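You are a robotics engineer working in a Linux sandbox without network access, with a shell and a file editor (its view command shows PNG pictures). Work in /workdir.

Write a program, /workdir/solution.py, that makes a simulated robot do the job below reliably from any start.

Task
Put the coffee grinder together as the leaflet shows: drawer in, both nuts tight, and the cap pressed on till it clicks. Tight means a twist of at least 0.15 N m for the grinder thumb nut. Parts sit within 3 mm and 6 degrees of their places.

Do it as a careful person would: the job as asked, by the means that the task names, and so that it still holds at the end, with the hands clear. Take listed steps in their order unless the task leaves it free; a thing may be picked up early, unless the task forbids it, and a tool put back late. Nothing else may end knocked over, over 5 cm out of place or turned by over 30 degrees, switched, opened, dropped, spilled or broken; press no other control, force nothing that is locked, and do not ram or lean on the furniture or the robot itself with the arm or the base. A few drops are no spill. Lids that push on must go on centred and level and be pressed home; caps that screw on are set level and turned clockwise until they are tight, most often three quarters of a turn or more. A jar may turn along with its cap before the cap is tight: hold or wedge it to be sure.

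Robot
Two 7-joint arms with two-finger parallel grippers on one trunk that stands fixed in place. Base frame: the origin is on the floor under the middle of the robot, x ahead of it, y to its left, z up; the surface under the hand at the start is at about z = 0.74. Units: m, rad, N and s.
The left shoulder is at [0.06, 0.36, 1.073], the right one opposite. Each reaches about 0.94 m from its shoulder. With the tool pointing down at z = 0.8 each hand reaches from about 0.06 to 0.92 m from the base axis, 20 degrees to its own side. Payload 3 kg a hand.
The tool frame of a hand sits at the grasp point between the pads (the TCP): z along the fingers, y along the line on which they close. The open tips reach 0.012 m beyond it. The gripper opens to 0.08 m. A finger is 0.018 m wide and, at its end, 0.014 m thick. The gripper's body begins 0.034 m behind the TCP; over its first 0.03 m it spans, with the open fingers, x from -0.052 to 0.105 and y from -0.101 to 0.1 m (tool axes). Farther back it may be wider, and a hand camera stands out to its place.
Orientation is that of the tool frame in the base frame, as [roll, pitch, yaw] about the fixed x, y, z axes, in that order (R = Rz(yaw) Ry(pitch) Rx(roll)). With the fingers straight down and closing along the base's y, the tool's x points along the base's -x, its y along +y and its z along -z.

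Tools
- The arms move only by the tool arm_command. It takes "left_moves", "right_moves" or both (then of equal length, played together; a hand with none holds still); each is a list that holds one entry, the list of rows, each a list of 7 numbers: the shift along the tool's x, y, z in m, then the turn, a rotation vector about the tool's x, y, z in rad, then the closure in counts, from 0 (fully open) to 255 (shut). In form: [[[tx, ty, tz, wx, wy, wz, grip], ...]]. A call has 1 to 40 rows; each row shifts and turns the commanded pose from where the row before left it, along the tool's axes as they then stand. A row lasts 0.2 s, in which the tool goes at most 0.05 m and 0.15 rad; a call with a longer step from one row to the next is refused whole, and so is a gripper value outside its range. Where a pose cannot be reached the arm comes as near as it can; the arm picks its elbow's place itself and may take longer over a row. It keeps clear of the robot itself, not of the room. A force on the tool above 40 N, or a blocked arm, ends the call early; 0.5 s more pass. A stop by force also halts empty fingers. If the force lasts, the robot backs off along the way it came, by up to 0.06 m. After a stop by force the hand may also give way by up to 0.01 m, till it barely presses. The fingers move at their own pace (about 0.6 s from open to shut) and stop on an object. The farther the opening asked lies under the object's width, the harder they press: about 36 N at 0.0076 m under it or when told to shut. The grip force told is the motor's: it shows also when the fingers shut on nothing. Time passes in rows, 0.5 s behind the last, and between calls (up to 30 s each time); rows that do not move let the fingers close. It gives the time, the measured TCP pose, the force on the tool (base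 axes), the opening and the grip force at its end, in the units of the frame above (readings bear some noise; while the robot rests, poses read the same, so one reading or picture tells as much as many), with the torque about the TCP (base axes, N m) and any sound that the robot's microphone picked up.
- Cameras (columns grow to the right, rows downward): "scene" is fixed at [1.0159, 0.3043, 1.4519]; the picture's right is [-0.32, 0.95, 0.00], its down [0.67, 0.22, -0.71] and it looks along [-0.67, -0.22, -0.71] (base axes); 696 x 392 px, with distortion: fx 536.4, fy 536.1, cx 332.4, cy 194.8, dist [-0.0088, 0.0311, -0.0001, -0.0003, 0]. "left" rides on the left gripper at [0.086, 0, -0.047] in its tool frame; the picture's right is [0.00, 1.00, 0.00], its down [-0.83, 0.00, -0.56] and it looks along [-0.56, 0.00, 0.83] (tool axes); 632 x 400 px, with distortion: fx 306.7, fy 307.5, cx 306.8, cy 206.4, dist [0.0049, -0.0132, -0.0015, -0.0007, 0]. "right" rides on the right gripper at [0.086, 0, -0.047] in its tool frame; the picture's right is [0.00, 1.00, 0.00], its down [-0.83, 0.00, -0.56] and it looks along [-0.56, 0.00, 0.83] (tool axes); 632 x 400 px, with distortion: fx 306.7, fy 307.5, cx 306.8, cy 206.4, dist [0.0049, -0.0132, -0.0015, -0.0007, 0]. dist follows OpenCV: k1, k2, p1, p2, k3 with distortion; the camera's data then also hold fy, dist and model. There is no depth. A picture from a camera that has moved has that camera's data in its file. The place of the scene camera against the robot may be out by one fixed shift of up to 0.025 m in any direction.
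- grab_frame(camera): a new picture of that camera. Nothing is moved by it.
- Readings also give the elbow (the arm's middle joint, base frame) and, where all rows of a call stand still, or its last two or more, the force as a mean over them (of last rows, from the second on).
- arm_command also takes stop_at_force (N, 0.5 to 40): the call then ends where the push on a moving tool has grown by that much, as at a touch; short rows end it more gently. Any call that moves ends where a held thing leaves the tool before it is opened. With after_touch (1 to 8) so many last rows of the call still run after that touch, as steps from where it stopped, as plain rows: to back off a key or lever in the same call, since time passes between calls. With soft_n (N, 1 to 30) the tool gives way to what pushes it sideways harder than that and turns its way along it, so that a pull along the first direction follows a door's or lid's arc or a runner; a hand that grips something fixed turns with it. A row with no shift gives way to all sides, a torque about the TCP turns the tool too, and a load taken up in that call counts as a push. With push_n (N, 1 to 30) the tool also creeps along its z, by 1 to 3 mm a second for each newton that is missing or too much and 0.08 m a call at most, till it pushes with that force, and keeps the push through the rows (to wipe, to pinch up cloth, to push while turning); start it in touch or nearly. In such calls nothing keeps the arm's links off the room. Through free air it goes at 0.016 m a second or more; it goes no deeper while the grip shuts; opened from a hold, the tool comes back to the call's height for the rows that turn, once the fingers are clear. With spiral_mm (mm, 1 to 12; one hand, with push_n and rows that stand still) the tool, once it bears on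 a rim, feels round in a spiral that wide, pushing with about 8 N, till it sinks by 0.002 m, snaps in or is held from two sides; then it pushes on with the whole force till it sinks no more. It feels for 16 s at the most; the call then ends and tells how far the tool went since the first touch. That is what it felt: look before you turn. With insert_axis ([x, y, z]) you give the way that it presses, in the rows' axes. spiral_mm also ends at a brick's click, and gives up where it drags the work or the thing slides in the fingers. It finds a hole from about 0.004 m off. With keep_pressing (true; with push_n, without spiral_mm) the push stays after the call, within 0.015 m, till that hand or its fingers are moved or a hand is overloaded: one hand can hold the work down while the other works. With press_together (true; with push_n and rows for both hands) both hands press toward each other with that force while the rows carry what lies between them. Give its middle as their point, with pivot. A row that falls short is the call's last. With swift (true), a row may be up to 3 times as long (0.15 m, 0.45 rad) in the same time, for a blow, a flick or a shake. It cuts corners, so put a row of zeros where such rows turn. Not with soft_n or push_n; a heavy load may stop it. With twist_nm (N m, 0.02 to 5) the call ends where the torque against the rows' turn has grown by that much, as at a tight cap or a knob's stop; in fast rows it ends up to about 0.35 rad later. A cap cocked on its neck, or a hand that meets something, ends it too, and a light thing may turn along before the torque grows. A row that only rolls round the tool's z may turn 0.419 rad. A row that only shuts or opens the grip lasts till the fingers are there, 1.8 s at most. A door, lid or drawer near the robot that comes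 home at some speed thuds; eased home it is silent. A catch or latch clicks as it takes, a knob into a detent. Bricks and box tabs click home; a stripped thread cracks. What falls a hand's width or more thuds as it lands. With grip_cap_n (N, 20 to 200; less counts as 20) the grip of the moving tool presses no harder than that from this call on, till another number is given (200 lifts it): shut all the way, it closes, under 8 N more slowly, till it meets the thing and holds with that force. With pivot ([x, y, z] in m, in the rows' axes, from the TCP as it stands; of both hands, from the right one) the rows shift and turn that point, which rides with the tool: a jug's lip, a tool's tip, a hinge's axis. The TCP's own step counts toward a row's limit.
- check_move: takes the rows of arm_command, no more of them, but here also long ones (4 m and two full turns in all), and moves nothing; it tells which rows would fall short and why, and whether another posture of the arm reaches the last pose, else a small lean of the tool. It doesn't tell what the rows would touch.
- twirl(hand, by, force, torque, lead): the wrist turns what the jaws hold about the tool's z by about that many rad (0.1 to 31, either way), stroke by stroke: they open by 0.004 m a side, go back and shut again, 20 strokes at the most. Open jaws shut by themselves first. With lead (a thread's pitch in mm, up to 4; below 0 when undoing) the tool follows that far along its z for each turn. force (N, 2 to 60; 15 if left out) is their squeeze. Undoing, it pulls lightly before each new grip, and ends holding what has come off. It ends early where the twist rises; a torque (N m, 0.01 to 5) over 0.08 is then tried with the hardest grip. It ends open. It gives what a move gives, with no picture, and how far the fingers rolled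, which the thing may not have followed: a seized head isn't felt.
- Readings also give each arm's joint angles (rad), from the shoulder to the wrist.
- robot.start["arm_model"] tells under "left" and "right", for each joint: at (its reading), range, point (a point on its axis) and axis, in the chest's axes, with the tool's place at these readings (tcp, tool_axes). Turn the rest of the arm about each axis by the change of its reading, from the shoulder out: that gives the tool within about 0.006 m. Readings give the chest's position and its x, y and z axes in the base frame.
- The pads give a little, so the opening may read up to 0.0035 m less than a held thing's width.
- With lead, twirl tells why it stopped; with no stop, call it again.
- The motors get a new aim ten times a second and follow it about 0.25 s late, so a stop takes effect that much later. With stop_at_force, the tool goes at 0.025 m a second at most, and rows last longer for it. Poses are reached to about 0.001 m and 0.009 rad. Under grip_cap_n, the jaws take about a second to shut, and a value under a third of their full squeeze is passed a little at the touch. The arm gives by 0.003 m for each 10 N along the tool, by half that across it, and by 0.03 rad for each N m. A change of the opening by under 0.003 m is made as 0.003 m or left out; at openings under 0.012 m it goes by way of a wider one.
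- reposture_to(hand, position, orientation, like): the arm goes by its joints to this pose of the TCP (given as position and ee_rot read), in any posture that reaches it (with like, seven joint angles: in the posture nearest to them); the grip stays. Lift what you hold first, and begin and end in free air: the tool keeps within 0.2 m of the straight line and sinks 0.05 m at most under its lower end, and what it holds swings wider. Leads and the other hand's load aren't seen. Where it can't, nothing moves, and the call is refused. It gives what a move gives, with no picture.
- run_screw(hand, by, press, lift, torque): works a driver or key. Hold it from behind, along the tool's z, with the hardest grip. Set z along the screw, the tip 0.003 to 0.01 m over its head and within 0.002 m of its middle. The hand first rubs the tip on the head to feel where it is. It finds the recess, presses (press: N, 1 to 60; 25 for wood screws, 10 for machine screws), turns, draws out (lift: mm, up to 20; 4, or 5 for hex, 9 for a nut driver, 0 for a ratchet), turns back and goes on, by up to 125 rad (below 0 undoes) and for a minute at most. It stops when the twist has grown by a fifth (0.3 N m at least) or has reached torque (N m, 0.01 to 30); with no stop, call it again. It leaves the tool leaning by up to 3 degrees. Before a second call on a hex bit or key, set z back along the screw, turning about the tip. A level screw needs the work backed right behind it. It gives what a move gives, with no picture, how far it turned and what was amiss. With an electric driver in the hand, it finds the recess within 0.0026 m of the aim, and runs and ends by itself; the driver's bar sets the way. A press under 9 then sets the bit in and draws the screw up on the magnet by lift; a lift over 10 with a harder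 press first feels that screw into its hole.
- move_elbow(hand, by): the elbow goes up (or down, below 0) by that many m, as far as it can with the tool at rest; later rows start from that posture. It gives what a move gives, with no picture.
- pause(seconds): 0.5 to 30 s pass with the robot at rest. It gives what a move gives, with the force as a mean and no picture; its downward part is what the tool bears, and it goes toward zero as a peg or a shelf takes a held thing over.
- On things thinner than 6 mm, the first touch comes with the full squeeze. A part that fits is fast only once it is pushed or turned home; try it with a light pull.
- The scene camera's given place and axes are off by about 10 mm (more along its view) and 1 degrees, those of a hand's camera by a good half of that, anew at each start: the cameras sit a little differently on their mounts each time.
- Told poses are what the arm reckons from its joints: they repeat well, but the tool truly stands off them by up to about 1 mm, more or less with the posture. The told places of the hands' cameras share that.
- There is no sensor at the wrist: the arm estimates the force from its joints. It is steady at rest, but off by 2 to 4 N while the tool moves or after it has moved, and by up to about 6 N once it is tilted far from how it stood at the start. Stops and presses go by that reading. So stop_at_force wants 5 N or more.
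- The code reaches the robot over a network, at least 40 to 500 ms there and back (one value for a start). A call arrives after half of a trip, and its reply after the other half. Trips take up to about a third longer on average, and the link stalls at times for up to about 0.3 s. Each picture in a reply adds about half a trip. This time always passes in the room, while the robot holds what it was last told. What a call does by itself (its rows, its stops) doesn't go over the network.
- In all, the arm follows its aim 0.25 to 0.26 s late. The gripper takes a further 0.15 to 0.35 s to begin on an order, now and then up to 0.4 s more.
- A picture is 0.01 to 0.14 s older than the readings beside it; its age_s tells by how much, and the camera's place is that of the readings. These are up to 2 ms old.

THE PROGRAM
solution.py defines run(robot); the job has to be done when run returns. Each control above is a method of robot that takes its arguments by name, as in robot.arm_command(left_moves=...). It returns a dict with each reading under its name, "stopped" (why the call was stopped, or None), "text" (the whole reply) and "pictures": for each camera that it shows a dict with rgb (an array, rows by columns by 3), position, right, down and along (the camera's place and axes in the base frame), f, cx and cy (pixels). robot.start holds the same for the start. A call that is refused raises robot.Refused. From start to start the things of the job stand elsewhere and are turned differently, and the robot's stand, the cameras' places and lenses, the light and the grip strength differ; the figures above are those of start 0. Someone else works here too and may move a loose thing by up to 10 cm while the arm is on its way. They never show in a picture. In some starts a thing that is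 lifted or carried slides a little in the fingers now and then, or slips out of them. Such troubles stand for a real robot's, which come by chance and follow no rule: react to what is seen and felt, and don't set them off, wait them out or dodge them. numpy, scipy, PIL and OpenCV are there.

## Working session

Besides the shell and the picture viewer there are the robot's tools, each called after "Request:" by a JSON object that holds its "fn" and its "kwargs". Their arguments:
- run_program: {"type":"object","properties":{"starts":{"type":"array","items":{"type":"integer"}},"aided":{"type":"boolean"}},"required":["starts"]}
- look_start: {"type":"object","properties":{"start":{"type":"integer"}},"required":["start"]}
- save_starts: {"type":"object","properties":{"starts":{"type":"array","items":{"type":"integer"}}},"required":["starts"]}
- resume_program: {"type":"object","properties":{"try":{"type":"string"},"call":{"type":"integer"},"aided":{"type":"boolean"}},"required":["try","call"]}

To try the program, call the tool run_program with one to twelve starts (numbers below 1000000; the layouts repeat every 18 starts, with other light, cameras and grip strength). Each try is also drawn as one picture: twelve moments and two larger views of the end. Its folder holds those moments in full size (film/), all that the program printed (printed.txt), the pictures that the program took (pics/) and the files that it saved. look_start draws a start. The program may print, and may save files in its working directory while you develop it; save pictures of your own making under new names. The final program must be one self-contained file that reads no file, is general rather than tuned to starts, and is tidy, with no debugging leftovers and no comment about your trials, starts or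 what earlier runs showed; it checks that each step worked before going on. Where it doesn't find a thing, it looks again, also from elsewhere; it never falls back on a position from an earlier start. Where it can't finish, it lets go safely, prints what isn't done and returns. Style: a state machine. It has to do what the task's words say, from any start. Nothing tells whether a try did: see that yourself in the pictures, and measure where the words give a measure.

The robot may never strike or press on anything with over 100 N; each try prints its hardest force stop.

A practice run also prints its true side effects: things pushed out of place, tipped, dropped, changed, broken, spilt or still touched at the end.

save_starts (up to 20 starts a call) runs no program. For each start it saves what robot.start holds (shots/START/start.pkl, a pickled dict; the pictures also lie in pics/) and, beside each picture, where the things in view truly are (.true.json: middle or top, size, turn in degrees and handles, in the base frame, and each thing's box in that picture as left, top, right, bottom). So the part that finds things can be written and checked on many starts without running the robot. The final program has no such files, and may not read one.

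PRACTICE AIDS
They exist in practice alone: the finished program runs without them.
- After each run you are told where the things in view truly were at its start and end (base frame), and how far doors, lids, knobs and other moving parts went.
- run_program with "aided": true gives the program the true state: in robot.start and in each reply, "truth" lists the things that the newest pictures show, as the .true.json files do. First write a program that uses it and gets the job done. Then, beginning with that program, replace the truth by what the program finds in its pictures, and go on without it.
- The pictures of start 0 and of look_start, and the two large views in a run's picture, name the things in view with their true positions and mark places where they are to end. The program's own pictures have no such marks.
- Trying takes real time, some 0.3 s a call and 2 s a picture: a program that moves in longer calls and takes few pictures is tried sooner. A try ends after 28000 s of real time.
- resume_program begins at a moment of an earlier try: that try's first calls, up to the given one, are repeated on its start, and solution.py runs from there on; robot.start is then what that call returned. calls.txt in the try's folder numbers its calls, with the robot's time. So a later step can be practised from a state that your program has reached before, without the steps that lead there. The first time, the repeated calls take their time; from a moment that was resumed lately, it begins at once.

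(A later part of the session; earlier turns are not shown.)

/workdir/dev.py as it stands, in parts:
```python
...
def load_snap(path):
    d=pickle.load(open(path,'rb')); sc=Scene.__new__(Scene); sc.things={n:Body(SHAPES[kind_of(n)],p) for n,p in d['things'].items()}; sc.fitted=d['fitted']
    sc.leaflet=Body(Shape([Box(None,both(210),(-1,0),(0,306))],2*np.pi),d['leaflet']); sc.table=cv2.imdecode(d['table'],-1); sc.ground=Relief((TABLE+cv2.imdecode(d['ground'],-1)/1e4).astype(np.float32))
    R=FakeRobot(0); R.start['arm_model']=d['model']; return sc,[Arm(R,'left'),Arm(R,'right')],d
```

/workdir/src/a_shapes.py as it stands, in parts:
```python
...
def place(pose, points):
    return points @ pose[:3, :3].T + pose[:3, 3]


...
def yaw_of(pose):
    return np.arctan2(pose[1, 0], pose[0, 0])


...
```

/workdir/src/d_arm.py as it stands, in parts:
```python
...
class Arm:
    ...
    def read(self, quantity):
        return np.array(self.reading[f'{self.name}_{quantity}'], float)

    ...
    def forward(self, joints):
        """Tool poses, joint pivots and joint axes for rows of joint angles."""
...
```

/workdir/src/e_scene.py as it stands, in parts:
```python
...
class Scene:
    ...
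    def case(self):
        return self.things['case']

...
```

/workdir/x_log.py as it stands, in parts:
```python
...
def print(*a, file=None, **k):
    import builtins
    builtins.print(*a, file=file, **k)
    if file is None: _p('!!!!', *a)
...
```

```bash
cd /workdir; grep -v "feel short\| miss \|stroke \|fit case\| search" runs/019_start57/log.txt | cut -c1-230 | awk '$1>=32' | head -150
```

```text
34   fit drawer 0.80 [569.3  22.4 740.7   0.   -0.  -77.4] | true-mine [ 0.1  0.7 -0.5] tilt 0 dyaw 0.4
34   shift [ 0.4 -0.3  0.7]
37   fit drawer 0.81 [569.3  22.4 740.7  -0.   -0.  -77.5] | true-mine [ 0.1  0.7 -0.5] tilt 0 dyaw 0.5
40 == set_down drawer t 108.8 real 485
41   elbow -0.051 [ 0.5  0.7  0.2  1.9 -0.2  0.6 -1. ] [-0.6 -0.2 -0.7] 110.0
43   held drawer 0.81 [ 0.1  0.2  0.   0.  -0.2 -0.1] | true-mine [-0.   1.2 -0.4] tilt 0 dyaw 0.2
48   fit drawer 0.81 [770.5 -89.3 740.8   0.   -0.  -59.7] | true-mine [-0.1  0.6 -0.6] tilt 0 dyaw -0.3
48 == choose drawer t 119.4 real 522
48 == pick case t 119.4 real 522
48   plan right tilt 0 drop 0 cost 0.1 [566.  -28.  740.    0.    0.  113.4]
50   shift [-0.6  0.5  0.3]
56 == set_down case t 131.7 real 555
59   held case 0.58 [-0.3  0.5 -0.1 -0.1 -0.1  0.1] | true-mine [ 0.3  0.2 -2.1] tilt 2 dyaw -0.2
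64 == choose case t 149.8 real 618
64 == pick drawer t 149.8 real 618
64   plan right tilt 0 drop 0 cost 1.1 
65   elbow -0.036 [ 0.3  0.6  0.3  1.8 -0.2  0.8 -1.3] [ 0.3 -0.1 -0.2] 151.1
67   fit drawer 0.83 [770.1 -89.3 740.2   0.   -0.  -59.7] | true-mine [0.4 0.6 0. ] tilt 0 dyaw -0.3
67   shift [-0.5 -0.  -0.6]
70   fit drawer 0.79 [770.3 -89.  740.2   0.    0.  -59.9] | true-mine [ 0.1  0.3 -0. ] tilt 0 dyaw -0.1
73 == slide_in drawer t 161.8 real 651
75   held drawer 0.90 [ 0.3  0.4 -0.3  0.5  0.   0.1] | true-mine [-0.7 -1.  -0.2] tilt 0 dyaw 0.1
76   elbow -0.047 [ 0.   0.3  0.6  2.1 -0.2  0.8 -2.8] [-0.3 -0.6  0.2] 169.8
79   held drawer 0.87 [-0.   0.  -0.  -0.  -0.   0.1] | true-mine [-0.4 -0.9 -0.8] tilt 1 dyaw 0.1
83 == push_drawer drawer t 181.2 real 730
84   elbow -0.065 [ 0.2  0.7  0.4  1.7 -0.4  0.8 -2.8] [ 0.1  0.5 -0.9] 182.2
86   elbow 0.112 [-0.2 -0.6 -0.4  2.3 -0.2  1.4  0.1] [-0.6  0.7  1.3] 192.0
92 == check drawer t 208.8 real 795
93 !!!! drawer: the case is not where it was
93 == recover drawer t 208.8 real 797
98 == check drawer t 221.2 real 824
99   fit drawer 0.45 [614.6  -6.9 749.7  -0.   -0.  113.7] | true-mine [-0.6  1.8  0.5] tilt 0 dyaw 0.3
99   fit drawer 0.32 [617.1  -8.1 749.7  -0.   -0.  113.8] | true-mine [-3.1  3.1  0.5] tilt 0 dyaw 0.2
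99   fit drawer 0.34 [620.1  -4.7 749.8   0.    0.  113.7] | true-mine [-6.2 -0.4  0.4] tilt 0 dyaw 0.3
99   fit drawer 0.14 [622.8  -4.1 749.7  -0.   -0.  113.7] | true-mine [-8.8 -1.   0.5] tilt 0 dyaw 0.3
99   fit drawer 0.04 [625.6  -2.4 749.7  -0.   -0.  113.7] | true-mine [-11.6  -2.7   0.5] tilt 0 dyaw 0.3
99   fit drawer 0.11 [628.2  -3.8 749.7  -0.   -0.  113.7] | true-mine [-14.2  -1.3   0.5] tilt 0 dyaw 0.3
99   fit drawer 0.01 [631.    0.9 749.7  -0.   -0.  113.7] | true-mine [-17.1  -5.9   0.5] tilt 0 dyaw 0.3
99   fit drawer 0.02 [633.8   1.7 749.7  -0.   -0.  113.7] | true-mine [-19.8  -6.8   0.5] tilt 0 dyaw 0.3
99   fit drawer 0.01 [636.5   3.8 749.7  -0.   -0.  113.7] | true-mine [-22.6  -8.9   0.5] tilt 0 dyaw 0.3
99   fit drawer 0.03 [639.1   0.1 749.7  -0.   -0.  113.7] | true-mine [-25.1  -5.2   0.5] tilt 0 dyaw 0.3
99   fit drawer 0.00 [642.    6.2 749.7  -0.   -0.  113.7] | true-mine [-28.1 -11.2   0.5] tilt 0 dyaw 0.3
99   fit drawer 0.01 [644.7   6.5 749.7  -0.   -0.  113.7] | true-mine [-30.8 -11.6   0.5] tilt 0 dyaw 0.3
99   fit drawer 0.00 [647.5   8.2 749.7  -0.   -0.  113.7] | true-mine [-33.6 -13.2   0.5] tilt 0 dyaw 0.3
99   fit drawer 0.00 [650.2   9.2 749.7  -0.   -0.  113.7] | true-mine [-36.3 -14.2   0.5] tilt 0 dyaw 0.3
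99   fit drawer 0.00 [653.   10.4 749.7  -0.   -0.  113.7] | true-mine [-39.1 -15.5   0.5] tilt 0 dyaw 0.3
99   fit drawer 0.00 [655.7  12.1 749.7  -0.   -0.  113.7] | true-mine [-41.8 -17.1   0.5] tilt 0 dyaw 0.3
99   fit drawer 0.00 [658.5  13.  749.7  -0.   -0.  113.7] | true-mine [-44.5 -18.1   0.5] tilt 0 dyaw 0.3
99   fit drawer 0.00 [661.2  14.4 749.7  -0.   -0.  113.7] | true-mine [-47.3 -19.4   0.5] tilt 0 dyaw 0.3
99   fit drawer 0.00 [664.   15.4 749.7  -0.   -0.  113.7] | true-mine [-50.  -20.4   0.5] tilt 0 dyaw 0.3
99   fit drawer 0.00 [666.7  16.5 749.7  -0.   -0.  113.7] | true-mine [-52.8 -21.5   0.5] tilt 0 dyaw 0.3
99   CHECK drawer False [-0.4  0.1  0.   0.  -0.  -0. ]
99 == choose drawer t 221.2 real 827
99 == pick ring t 221.2 real 827
99   plan left tilt 0 drop 0 cost 0.5 
101   fit ring 0.84 [429.3  93.6 740.1   0.   -0.    2.8] | true-mine [-1.3  0.4 -0.1] tilt 0
101   shift [ 1.  -0.5  0.1]
104   fit ring 0.73 [429.2  93.9 740.5   0.    0.    5.8] | true-mine [-1.3  0.1 -0.5] tilt 0
107 == insert ring t 233.0 real 856
109   held ring 0.83 [ 0.4  0.2  0.   0.   0.3 -0. ] | true-mine [-0.9  0.8  0.1] tilt 0
111   held ring 0.56 [-0.1  0.  -0.  -0.   0.3  0. ] | true-mine [-1.   0.8 -0.6] tilt 0
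113   entered 65.83993654769193
116 == check ring t 246.7 real 896
117   fit ring 0.77 [564.5 -28.7 799.9   0.   -0.3 113.8] | true-mine [-0.4  0.7  0.1] tilt 0
117   fit ring 0.26 [564.6 -28.3 803.9  -0.6   4.5 113.9] | true-mine [-0.9 -0.4 -3.9] tilt 0
117   fit ring 0.20 [564.6 -28.9 803.8   0.5  -2.4 113.8] | true-mine [-0.5  1.3 -3.9] tilt 0
117   fit ring 0.07 [564.7 -28.9 808.5   0.3  -0.5 113.6] | true-mine [-0.6  1.  -8.5] tilt 0
117   fit ring 0.09 [565.  -28.4 813.   -0.3   1.4 113.7] | true-mine [ -1.1   0.2 -13. ] tilt 0
117   fit ring 0.11 [564.7 -28.8 817.2   1.1   0.5 113.7] | true-mine [ -0.9   0.8 -17.3] tilt 0
117   CHECK ring False [-0.1 -0.2 -0.4 -0.2 -0.2  0. ]
117 == choose ring t 246.7 real 898
117 == pick spindle t 246.7 real 898
117   plan right tilt 0 drop 0 cost 0.8 
120   fit spindle 0.88 [ 768.1 -168.4  746.    -0.    -0.     2.4] | true-mine [-0.1  0.4  0. ] tilt 0
120   shift [-0.6  0.6 -0. ]
123   fit spindle 0.86 [ 768.  -168.3  746.     0.    -0.    -1.3] | true-mine [-0.   0.3  0. ] tilt 0
126 == insert spindle t 265.9 real 938
127   elbow -0.036 [ 0.2  0.8  0.   1.4 -0.   0.9 -0.8] [0.3 0.  0.1] 267.1
129   held spindle 0.78 [ 0.5 -0.4 -0.  -0.  -0.3 -0. ] | true-mine [-0.7 -0.1  0.3] tilt 0
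129   fit ring 0.80 [564.  -28.2 800.3  -0.2   0.7 113.8] | true-mine [ 0.   0.1 -0.3] tilt 0
131   held spindle 0.78 [-0.   0.1  0.   0.  -0.  -0. ] | true-mine [-0.4  0.  -0. ] tilt 0
131   fit ring 0.57 [564.  -27.7 800.2  -0.2   0.8 113.8] | true-mine [-0.  -0.5 -0.2] tilt 0
133   entered 78.11325081793285
136 == check spindle t 281.3 real 984
137   fit spindle 0.95 [562.8 -28.1 800.7  -0.2  -0.1 113.7] | true-mine [-0.6  0.  -0.7] tilt 0
137   fit spindle 0.74 [562.8 -28.3 801.7  -0.4   0.1 113.7] | true-mine [-0.6  0.1 -1.7] tilt 0
137   fit spindle 0.65 [562.8 -28.5 802.7  -0.4  -0.  113.7] | true-mine [-0.5  0.3 -2.7] tilt 0
137   fit spindle 0.55 [562.9 -28.4 808.6  -0.7   0.4 113.7] | true-mine [-0.7 -0.1 -8.6] tilt 0
137   fit spindle 0.53 [562.9 -28.1 812.2  -0.4  -0.2 113.8] | true-mine [ -0.6   0.1 -12.2] tilt 0
137   fit spindle 0.48 [563.  -28.3 814.7  -0.5  -0.3 113.8] | true-mine [ -0.5   0.3 -14.7] tilt 0
137   CHECK spindle False [ 0.6  0.5  0.4 -0.2  0.1  0. ]
137 == choose spindle t 281.3 real 986
137 == pick hopper t 281.3 real 986
137   plan right tilt 42 drop 8 cost 5.7 
139   fit hopper 0.80 [782.1  26.6 740.2  -0.   -0.    2.8] | true-mine [-0.1  0.4 -0.2] tilt 0
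139   shift [-0.8  0.2  0.2]
140     text: the right forearm leant on something, up to 17 N stopped in row 1 (right hand): the arm was blocked (forearm on something outside); the commanded pose is now the measured one
140 !!!! hopper: the move was stopped: stopped in row 1 (right hand): the arm was blocked (forearm on something outside); the commanded pose is now the measured one
140 == recover hopper t 288.0 real 1001
141 == survey hopper t 290.8 real 1008
151   elbow 0.058 [-0.4 -0.6 -0.3  2.3 -0.1  1.4  0. ] [2.8 1.1 1.6] 316.2
156   elbow 0.036 [ 0.7  0.5  0.4  1.4 -0.4  1.6 -0.4] [-0.2  0.2  0.2] 326.0
161   elbow 0.036 [ 0.2  0.4  0.5  1.6 -0.4  1.1 -1.8] [-0.4  0.4  0.1] 334.0
167 == choose hopper t 346.1 real 1157
167 == pick hopper t 346.1 real 1157
167   plan left tilt 42 drop 8 cost 5.6 
169   fit hopper 0.84 [782.7  25.6 740.2  -0.   -0.  -17.9] | true-mine [-0.7  1.4 -0.2] tilt 0
169   shift [-0.  -0.7  0.2]
171     text: the left forearm leant on something, up to 31 N hardest press of base, trunk or arm so far: 31 N
171 !!!! hopper: the fingers met something on the way to the hopper
171 == recover hopper t 384.6 real 1224
172     text: the left forearm leant on something, up to 31 N hardest press of base, trunk or arm so far: 31 N
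172 == survey hopper t 387.4 real 1232
173     text: hardest press of base, trunk or arm so far: 31 N
175     text: hardest press of base, trunk or arm so far: 31 N
177     text: hardest press of base, trunk or arm so far: 31 N
179     text: hardest press of base, trunk or arm so far: 31 N
181     text: hardest press of base, trunk or arm so far: 31 N
181   elbow 0.04 [ 0.6  0.5  0.1  1.4 -0.2  1.1 -1.8] [-0.8  0.4 -0.2] 403.6
182     text: hardest press of base, trunk or arm so far: 31 N
184     text: hardest press of base, trunk or arm so far: 31 N
186     text: hardest press of base, trunk or arm so far: 31 N
188     text: hardest press of base, trunk or arm so far: 31 N
189     text: hardest press of base, trunk or arm so far: 31 N
191     text: hardest press of base, trunk or arm so far: 31 N
191   elbow 0.058 [-0.1 -0.5  0.3  2.5  0.2  1.4  0.1] [0.2 0.  0. ] 426.4
192     text: hardest press of base, trunk or arm so far: 31 N
194     text: hardest press of base, trunk or arm so far: 31 N
196     text: hardest press of base, trunk or arm so far: 31 N
196   elbow -0.062 [ 0.1  0.4  0.7  1.7 -0.4  1.4 -0.7] [-0.1 -0.2  0.2] 436.2
197     text: hardest press of base, trunk or arm so far: 31 N
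198 == choose hopper t 439.4 real 1366
198 == pick hopper t 439.4 real 1366
198   plan right tilt 42 drop 8 cost 5.6 
199     text: hardest press of base, trunk or arm so far: 31 N
199   elbow -0.063 [-0.1  0.4  0.6  1.6 -0.4  1.1 -2. ] [-0.2  0.   0.3] 470.7
200     text: the right forearm leant on something, up to 23 N hardest press of base, trunk or arm so far: 31 N stopped in row 14 (right hand): the arm was blocked (forearm on something outside); the commanded pose is now the meas
200 !!!! hopper: the move was stopped: stopped in row 14 (right hand): the arm was blocked (forearm on something outside); the commanded pose is now the measured one
200 == recover hopper t 474.0 real 1421
201     text: hardest press of base, trunk or arm so far: 31 N
201 == survey hopper t 476.9 real 1427
202     text: hardest press of base, trunk or arm so far: 31 N
204     text: hardest press of base, trunk or arm so far: 31 N
206     text: hardest press of base, trunk or arm so far: 31 N
208     text: hardest press of base, trunk or arm so far: 31 N
208   elbow -0.039 [ 0.6  0.4  0.1  1.5 -0.2  1.4 -0.8] [-0.6  0.1  0.1] 492.9
209     text: hardest press of base, trunk or arm so far: 31 N
211     text: hardest press of base, trunk or arm so far: 31 N
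212     text: hardest press of base, trunk or arm so far: 31 N
212   elbow 0.171 [-0.5 -0.5 -0.2  2.3 -0.1  1.4 -0. ] [ 3.4  1.  -0.1] 504.7
```

```bash
cd /workdir; cat > lg <<'E'
#!/bin/bash
# compact log: one line per (call, name) for fits
python3 - "$@" <<'P'
import sys,re
L=open(f'/workdir/runs/{sys.argv[1]}/log.txt').read().splitlines(); lo=int(sys.argv[2]) if len(sys.argv)>2 else 0; hi=int(sys.argv[3]) if len(sys.argv)>3 else 10**6; out=[];last=None
for l in L:
    m=re.match(r'(\d+) ',l); c=int(m.group(1)) if m else lo
    l=re.sub(r'hardest press of base, trunk or arm so far: \d+ N|stops so far: \d+','',l)
    if not lo<=c<=hi or ' search ' in l or l.rstrip().endswith('text:'): continue
    l=re.sub(r' +',' ',l).replace('[ ','[').replace(' ]',']').replace('-0. ','0 ').replace('0. ','0 ').replace('true-mine ','')
    m=re.match(r'(\d+) fit (\D+\d?) (\d\.\d\d)',l)
    if m and last and last[0]==m.group(1,2):
        if float(m.group(3))>last[1]: out[-1]=l; last=(last[0],float(m.group(3)))
        continue
    last=(m.group(1,2),float(m.group(3))) if m else None; out.append(l)
print('\n'.join(x[:190] for x in out))
P
E
python3 - <<'E'
import pickle,numpy as np
np.set_printoptions(precision=2,suppress=True,linewidth=170)
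C=pickle.load(open('/workdir/runs/019_start60/calls.pkl','rb'))
for i in range(30,38):
    n,k,r=C[i]
    if n!='grab_frame': print(i+1,n,len(k.get('left_moves',[[]])[0]),np.array(r['left_position']),np.array(r['left_ee_rot']),np.array(r['left_joint angles']),r['stopped'])
print(C[31][2]['text'][:200]); print([l for l in C[31][2]['text'].splitlines() if not l.startswith(('t:','left','right','chest','truth'))]); print(C[31][2].keys())
C=pickle.load(open('/workdir/runs/019_start57/calls.pkl','rb'))
for i in (137,139,167,169,170,199):
    n,k,r=C[i]
    for h in ('left','right'):
        if h+'_moves' in k: print(i+1,h,np.array(r[h+'_position']),np.array(r[h+'_ee_rot']),np.array(r[h+'_joint angles']),np.array(r[h+'_elbow']))
E
```

```text
32 arm_command 31 [ 0.32 -0.23  0.99] [-3.14 -0.67  0.56] [ 0.61  0.72  0.95  1.6  -1.12  1.63 -0.78] None
33 arm_command 11 [ 0.32 -0.22  1.04] [-3.14 -0.67  0.56] [ 0.6   0.65  0.98  1.57 -1.07  1.67 -0.84] None
34 move_elbow 0 [ 0.32 -0.22  1.04] [-3.14 -0.67  0.56] [ 0.99  0.47  0.42  1.59 -0.8   1.48 -0.95] None
35 arm_command 23 [0.22 0.28 1.22] [-3.08 -0.26  2.07] [ 0.5  -1.01  0.04  2.46 -0.05  1.94 -0.56] None
36 arm_command 11 [0.22 0.28 1.27] [-3.08 -0.26  2.07] [ 0.49 -0.94  0.04  2.29 -0.06  2.04 -0.57] None
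37 arm_command 6 [0.26 0.25 1.22] [-3.08 -0.26  2.07] [ 0.5  -0.86  0.05  2.4  -0.04  1.86 -0.55] None
38 arm_command 11 [0.26 0.25 1.27] [-3.08 -0.26  2.07] [ 0.49 -0.81  0.04  2.23 -0.05  1.97 -0.56] None
t: 101.2
left_position: [0.316, -0.2255, 0.986]
left_ee_rot: [-3.14, -0.673, 0.563]
left_wrist_force: [0.7, 3.1, -0.2]
left_moment: [-0.12, -0.03, -0.35]
left_finger_gap: 0.0374
left_grip_force: 0.1
l
[]
dict_keys(['stopped', 'text', 't', 'left_position', 'left_ee_rot', 'left_wrist_force', 'left_moment', 'left_finger_gap', 'left_grip_force', 'left_joint angles', 'left_elbow', 'left hand out of reach, approached as far as the arm can', 'right_position', 'right_ee_rot', 'right_wrist_force', 'right_moment', 'right_finger_gap', 'right_grip_force', 'right_joint angles', 'right_elbow', "left joints allow a turn about the tool's z of", 'chest position', 'chest axes', 'truth'])
138 right [0.78 0.03 0.83] [-3.14 -0.73 -0.41] [ 0.56  1.05  0.01  1.18 -1.    0.73 -1.45] [ 0.33 -0.19  1.16]
140 right [0.78 0.03 0.81] [-3.14 -0.73 -0.41] [ 0.56  1.1   0.    1.15 -1.01  0.72 -1.43] [ 0.33 -0.19  1.14]
168 left [0.78 0.02 0.83] [ 3.14 -0.74  0.61] [ 0.49  1.    0.07  1.24 -1.05  0.85 -1.3 ] [0.33 0.21 1.17]
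170 left [0.78 0.02 0.8 ] [-3.14 -0.73  0.61] [ 0.49  1.06  0.06  1.2  -1.05  0.83 -1.28] [0.34 0.21 1.15]
171 left [0.78 0.02 0.79] [ 3.12 -0.74  0.63] [ 0.5   1.1   0.05  1.17 -1.06  0.82 -1.27] [0.34 0.2  1.14]
200 right [0.78 0.02 0.84] [ 3.14 -0.72 -0.39] [ 0.45  1.03  0.17  1.21 -1.14  0.77 -1.44] [ 0.34 -0.21  1.17]
```

View /workdir/runs/019_start57/film.png

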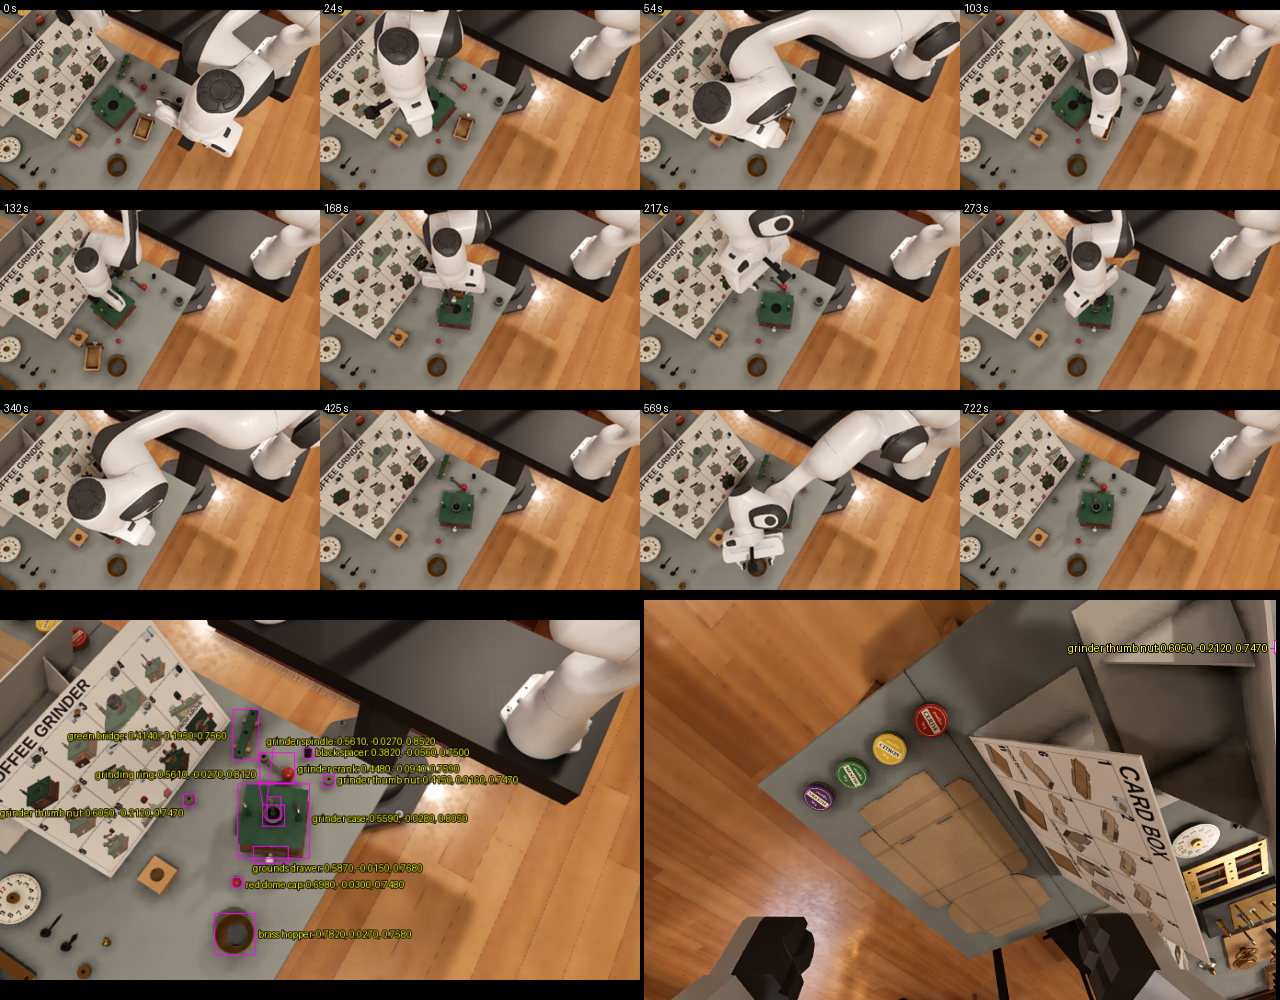

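```bash
cd /workdir; cat > /tmp/a.py <<'E'
from dev import *
np.set_printoptions(precision=3)
C=pickle.load(open('/workdir/runs/019_start57/calls.pkl','rb'))
sc,arms,d=load_snap('runs/019_start57/snaps/137_pick.pkl'); print(sc.case.position, np.degrees(yaw_of(sc.case.pose)))
tops=place(sc.case.pose,np.array([[0,0,.164],[.05,0,.131],[-.05,0,.131]]))
for i,(n,k,r) in enumerate(C):
  if 'leant' in r['text'] or i in (137,167):
    for a in arms:
        if a.name+'_moves' in k:
            q=np.array(r[a.name+'_joint angles']); T,(P,),(A,)=a.forward(q[None]); z=A[4]; y=A[5]; F=np.array([np.cross(y,z),y,z])
            print(i+1,a.name,q,'wrist',P[4],'spindle in link5',F@(tops[0]-P[4]),'elbow',F@(P[3]-P[4]),'p6',F@(P[5]-P[4]),'p7',F@(P[6]-P[4]),'y',y)
for a in arms: print(a.limits.T)
E
PYTHONPATH=. python3 /tmp/a.py; ./lg 019_start57 230 290 | grep -v elbow | tail -22
```

```text
255 == choose hopper t 623.9 real 1793
255 == pick hopper t 623.9 real 1794
255 plan right tilt 42 drop 8 cost 5.6 
257 fit hopper 0.82 [782.1 27. 740.2 0 0 13.9] | [-0.1 0 -0.2] tilt 0
257 shift [-0.6 0.6 0.2]
258 text: the right forearm leant on something, up to 16 N stopped in row 1 (right hand): the arm was blocked (forearm on something outside); the commanded pose is now the measured one
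258 !!!! hopper: the move was stopped: stopped in row 1 (right hand): the arm was blocked (forearm on something outside); the commanded pose is now the measured one
258 == recover hopper t 658.9 real 1852
259 text: the right forearm leant on something, up to 5 N 
259 feel short 1.0 [-0.4 0.3 0.1] gap 79.8 z 113.7
259 == survey hopper t 661.7 real 1860
278 !!!! hopper: the arm did not get to where it was sent
278 == recover hopper t 708.7 real 1953
279 feel short 41.1 [-1. 0.4 0.8] gap 79.6 z 318.2
279 == survey hopper t 709.9 real 1955
280 !!!! hopper: the arm did not get to where it was sent
280 == give_up hopper t 714.3 real 1963
280 !!!! Not done: hopper, bridge, nut 1, nut 2, spacer, crank, cap
281 feel short -0.1 [-1.8 0.5 -1.8] gap 79.6 z 317.4
281 == finish hopper t 717.1 real 1967
282 END real 1977Traceback (most recent call last):
  File "/tmp/a.py", line 1, in <module>
    from dev import *
  File "/workdir/dev.py", line 3, in <module>
    exec(compile(SRC,'SRC','exec'))
    ~~~~^^^^^^^^^^^^^^^^^^^^^^^^^^^
  File "SRC", line 12, in <module>
    def true_bodies(s):
    ^^^^^^^^^^
ModuleNotFoundError: No module named 'cv2'
```

```bash
cd /workdir; ls runs/019_start57/film/; python3 -c "
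import cv2,glob
f=sorted(glob.glob('runs/019_start57/film/*'));print(len(f))
import numpy as np
cv2.imwrite('v/a.png',np.hstack([cv2.imread(x) for x in (f[10],f[2])]))"
```

```text
00_0s.png
01_24s.png
02_54s.png
03_103s.png
04_132s.png
05_168s.png
06_217s.png
07_273s.png
08_340s.png
09_425s.png
10_569s.png
11_722s.png
12
```

```bash
cd /workdir; python3 - < /tmp/a.py
```

```text
[ 0.564 -0.028  0.74 ] 113.7495165926086
138 right [ 0.562  1.051  0.01   1.175 -0.998  0.731 -1.45 ] wrist [0.625 0.    0.99 ] spindle in link5 [ 0.052  0.096 -0.001] elbow [ 0.045  0.069 -0.384] p6 [-0.  0. -0.] p7 [0.006 0.    0.138] y [-0.726  0.187 -0.662]
140 right [ 0.565  1.098  0.002  1.145 -1.007  0.716 -1.431] wrist [ 0.626 -0.     0.969] spindle in link5 [ 0.041  0.084 -0.013] elbow [ 0.044  0.07  -0.384] p6 [-0.  0.  0.] p7 [0.004 0.    0.138] y [-0.731  0.17  -0.66 ]
168 left [ 0.49   1.004  0.07   1.239 -1.047  0.852 -1.302] wrist [0.63  0.022 0.999] spindle in link5 [ 0.013 -0.121 -0.036] elbow [-0.041 -0.071  0.384] p6 [-0.  0. -0.] p7 [-0.023  0.    -0.137] y [0.737 0.195 0.648]
171 left [ 0.497  1.101  0.051  1.168 -1.059  0.822 -1.269] wrist [0.636 0.024 0.959] spindle in link5 [ 0.035 -0.098 -0.01 ] elbow [-0.04  -0.072  0.384] p6 [ 0. -0. -0.] p7 [-0.018  0.    -0.137] y [0.744 0.172 0.645]
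172 left [ 0.49   1.002  0.066  1.241 -1.038  0.852 -1.309] wrist [0.631 0.024 1.   ] spindle in link5 [ 0.014 -0.122 -0.037] elbow [-0.042 -0.071  0.384] p6 [-0.  0. -0.] p7 [-0.023  0.    -0.137] y [0.737 0.202 0.645]
200 right [ 0.45   1.026  0.171  1.208 -1.143  0.768 -1.435] wrist [ 0.627 -0.009  1.   ] spindle in link5 [0.047 0.106 0.008] elbow [ 0.034  0.075 -0.384] p6 [-0.  0. -0.] p7 [0.011 0.    0.138] y [-0.741  0.157 -0.653]
228 left [ 0.635  1.    -0.143  1.241 -0.801  0.846 -1.339] wrist [0.627 0.016 1.004] spindle in link5 [-0.003 -0.122 -0.032] elbow [-0.057 -0.059  0.384] p6 [-0.  0.  0.] p7 [-0.022  0.    -0.137] y [0.706 0.294 0.644]
229 left [ 0.634  0.906 -0.131  1.285 -0.789  0.888 -1.381] wrist [0.623 0.015 1.05 ] spindle in link5 [-0.032 -0.15  -0.057] elbow [-0.058 -0.059  0.384] p6 [ 0. -0.  0.] p7 [-0.027  0.    -0.136] y [0.686 0.33  0.649]
258 right [ 0.576  1.101 -0.017  1.145 -0.997  0.703 -1.435] wrist [ 0.626 -0.001  0.967] spindle in link5 [ 0.04   0.082 -0.014] elbow [ 0.045  0.069 -0.384] p6 [-0. -0. -0.] p7 [0.002 0.    0.139] y [-0.729  0.167 -0.664]
259 right [ 0.567  0.997  0.002  1.21  -0.976  0.735 -1.478] wrist [ 0.623 -0.001  1.013] spindle in link5 [0.064 0.109 0.012] elbow [ 0.046  0.068 -0.384] p6 [-0.  0.  0.] p7 [0.007 0.    0.138] y [-0.717  0.209 -0.665]
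[[-2.862 -1.728 -2.862  0.105 -2.862 -0.576 -3.648]
 [ 2.862  1.728  2.862  3.037  2.862  3.124  2.077]]
[[-2.862 -1.728 -2.862  0.105 -2.862 -0.576 -3.648]
 [ 2.862  1.728  2.862  3.037  2.862  3.124  2.077]]
```

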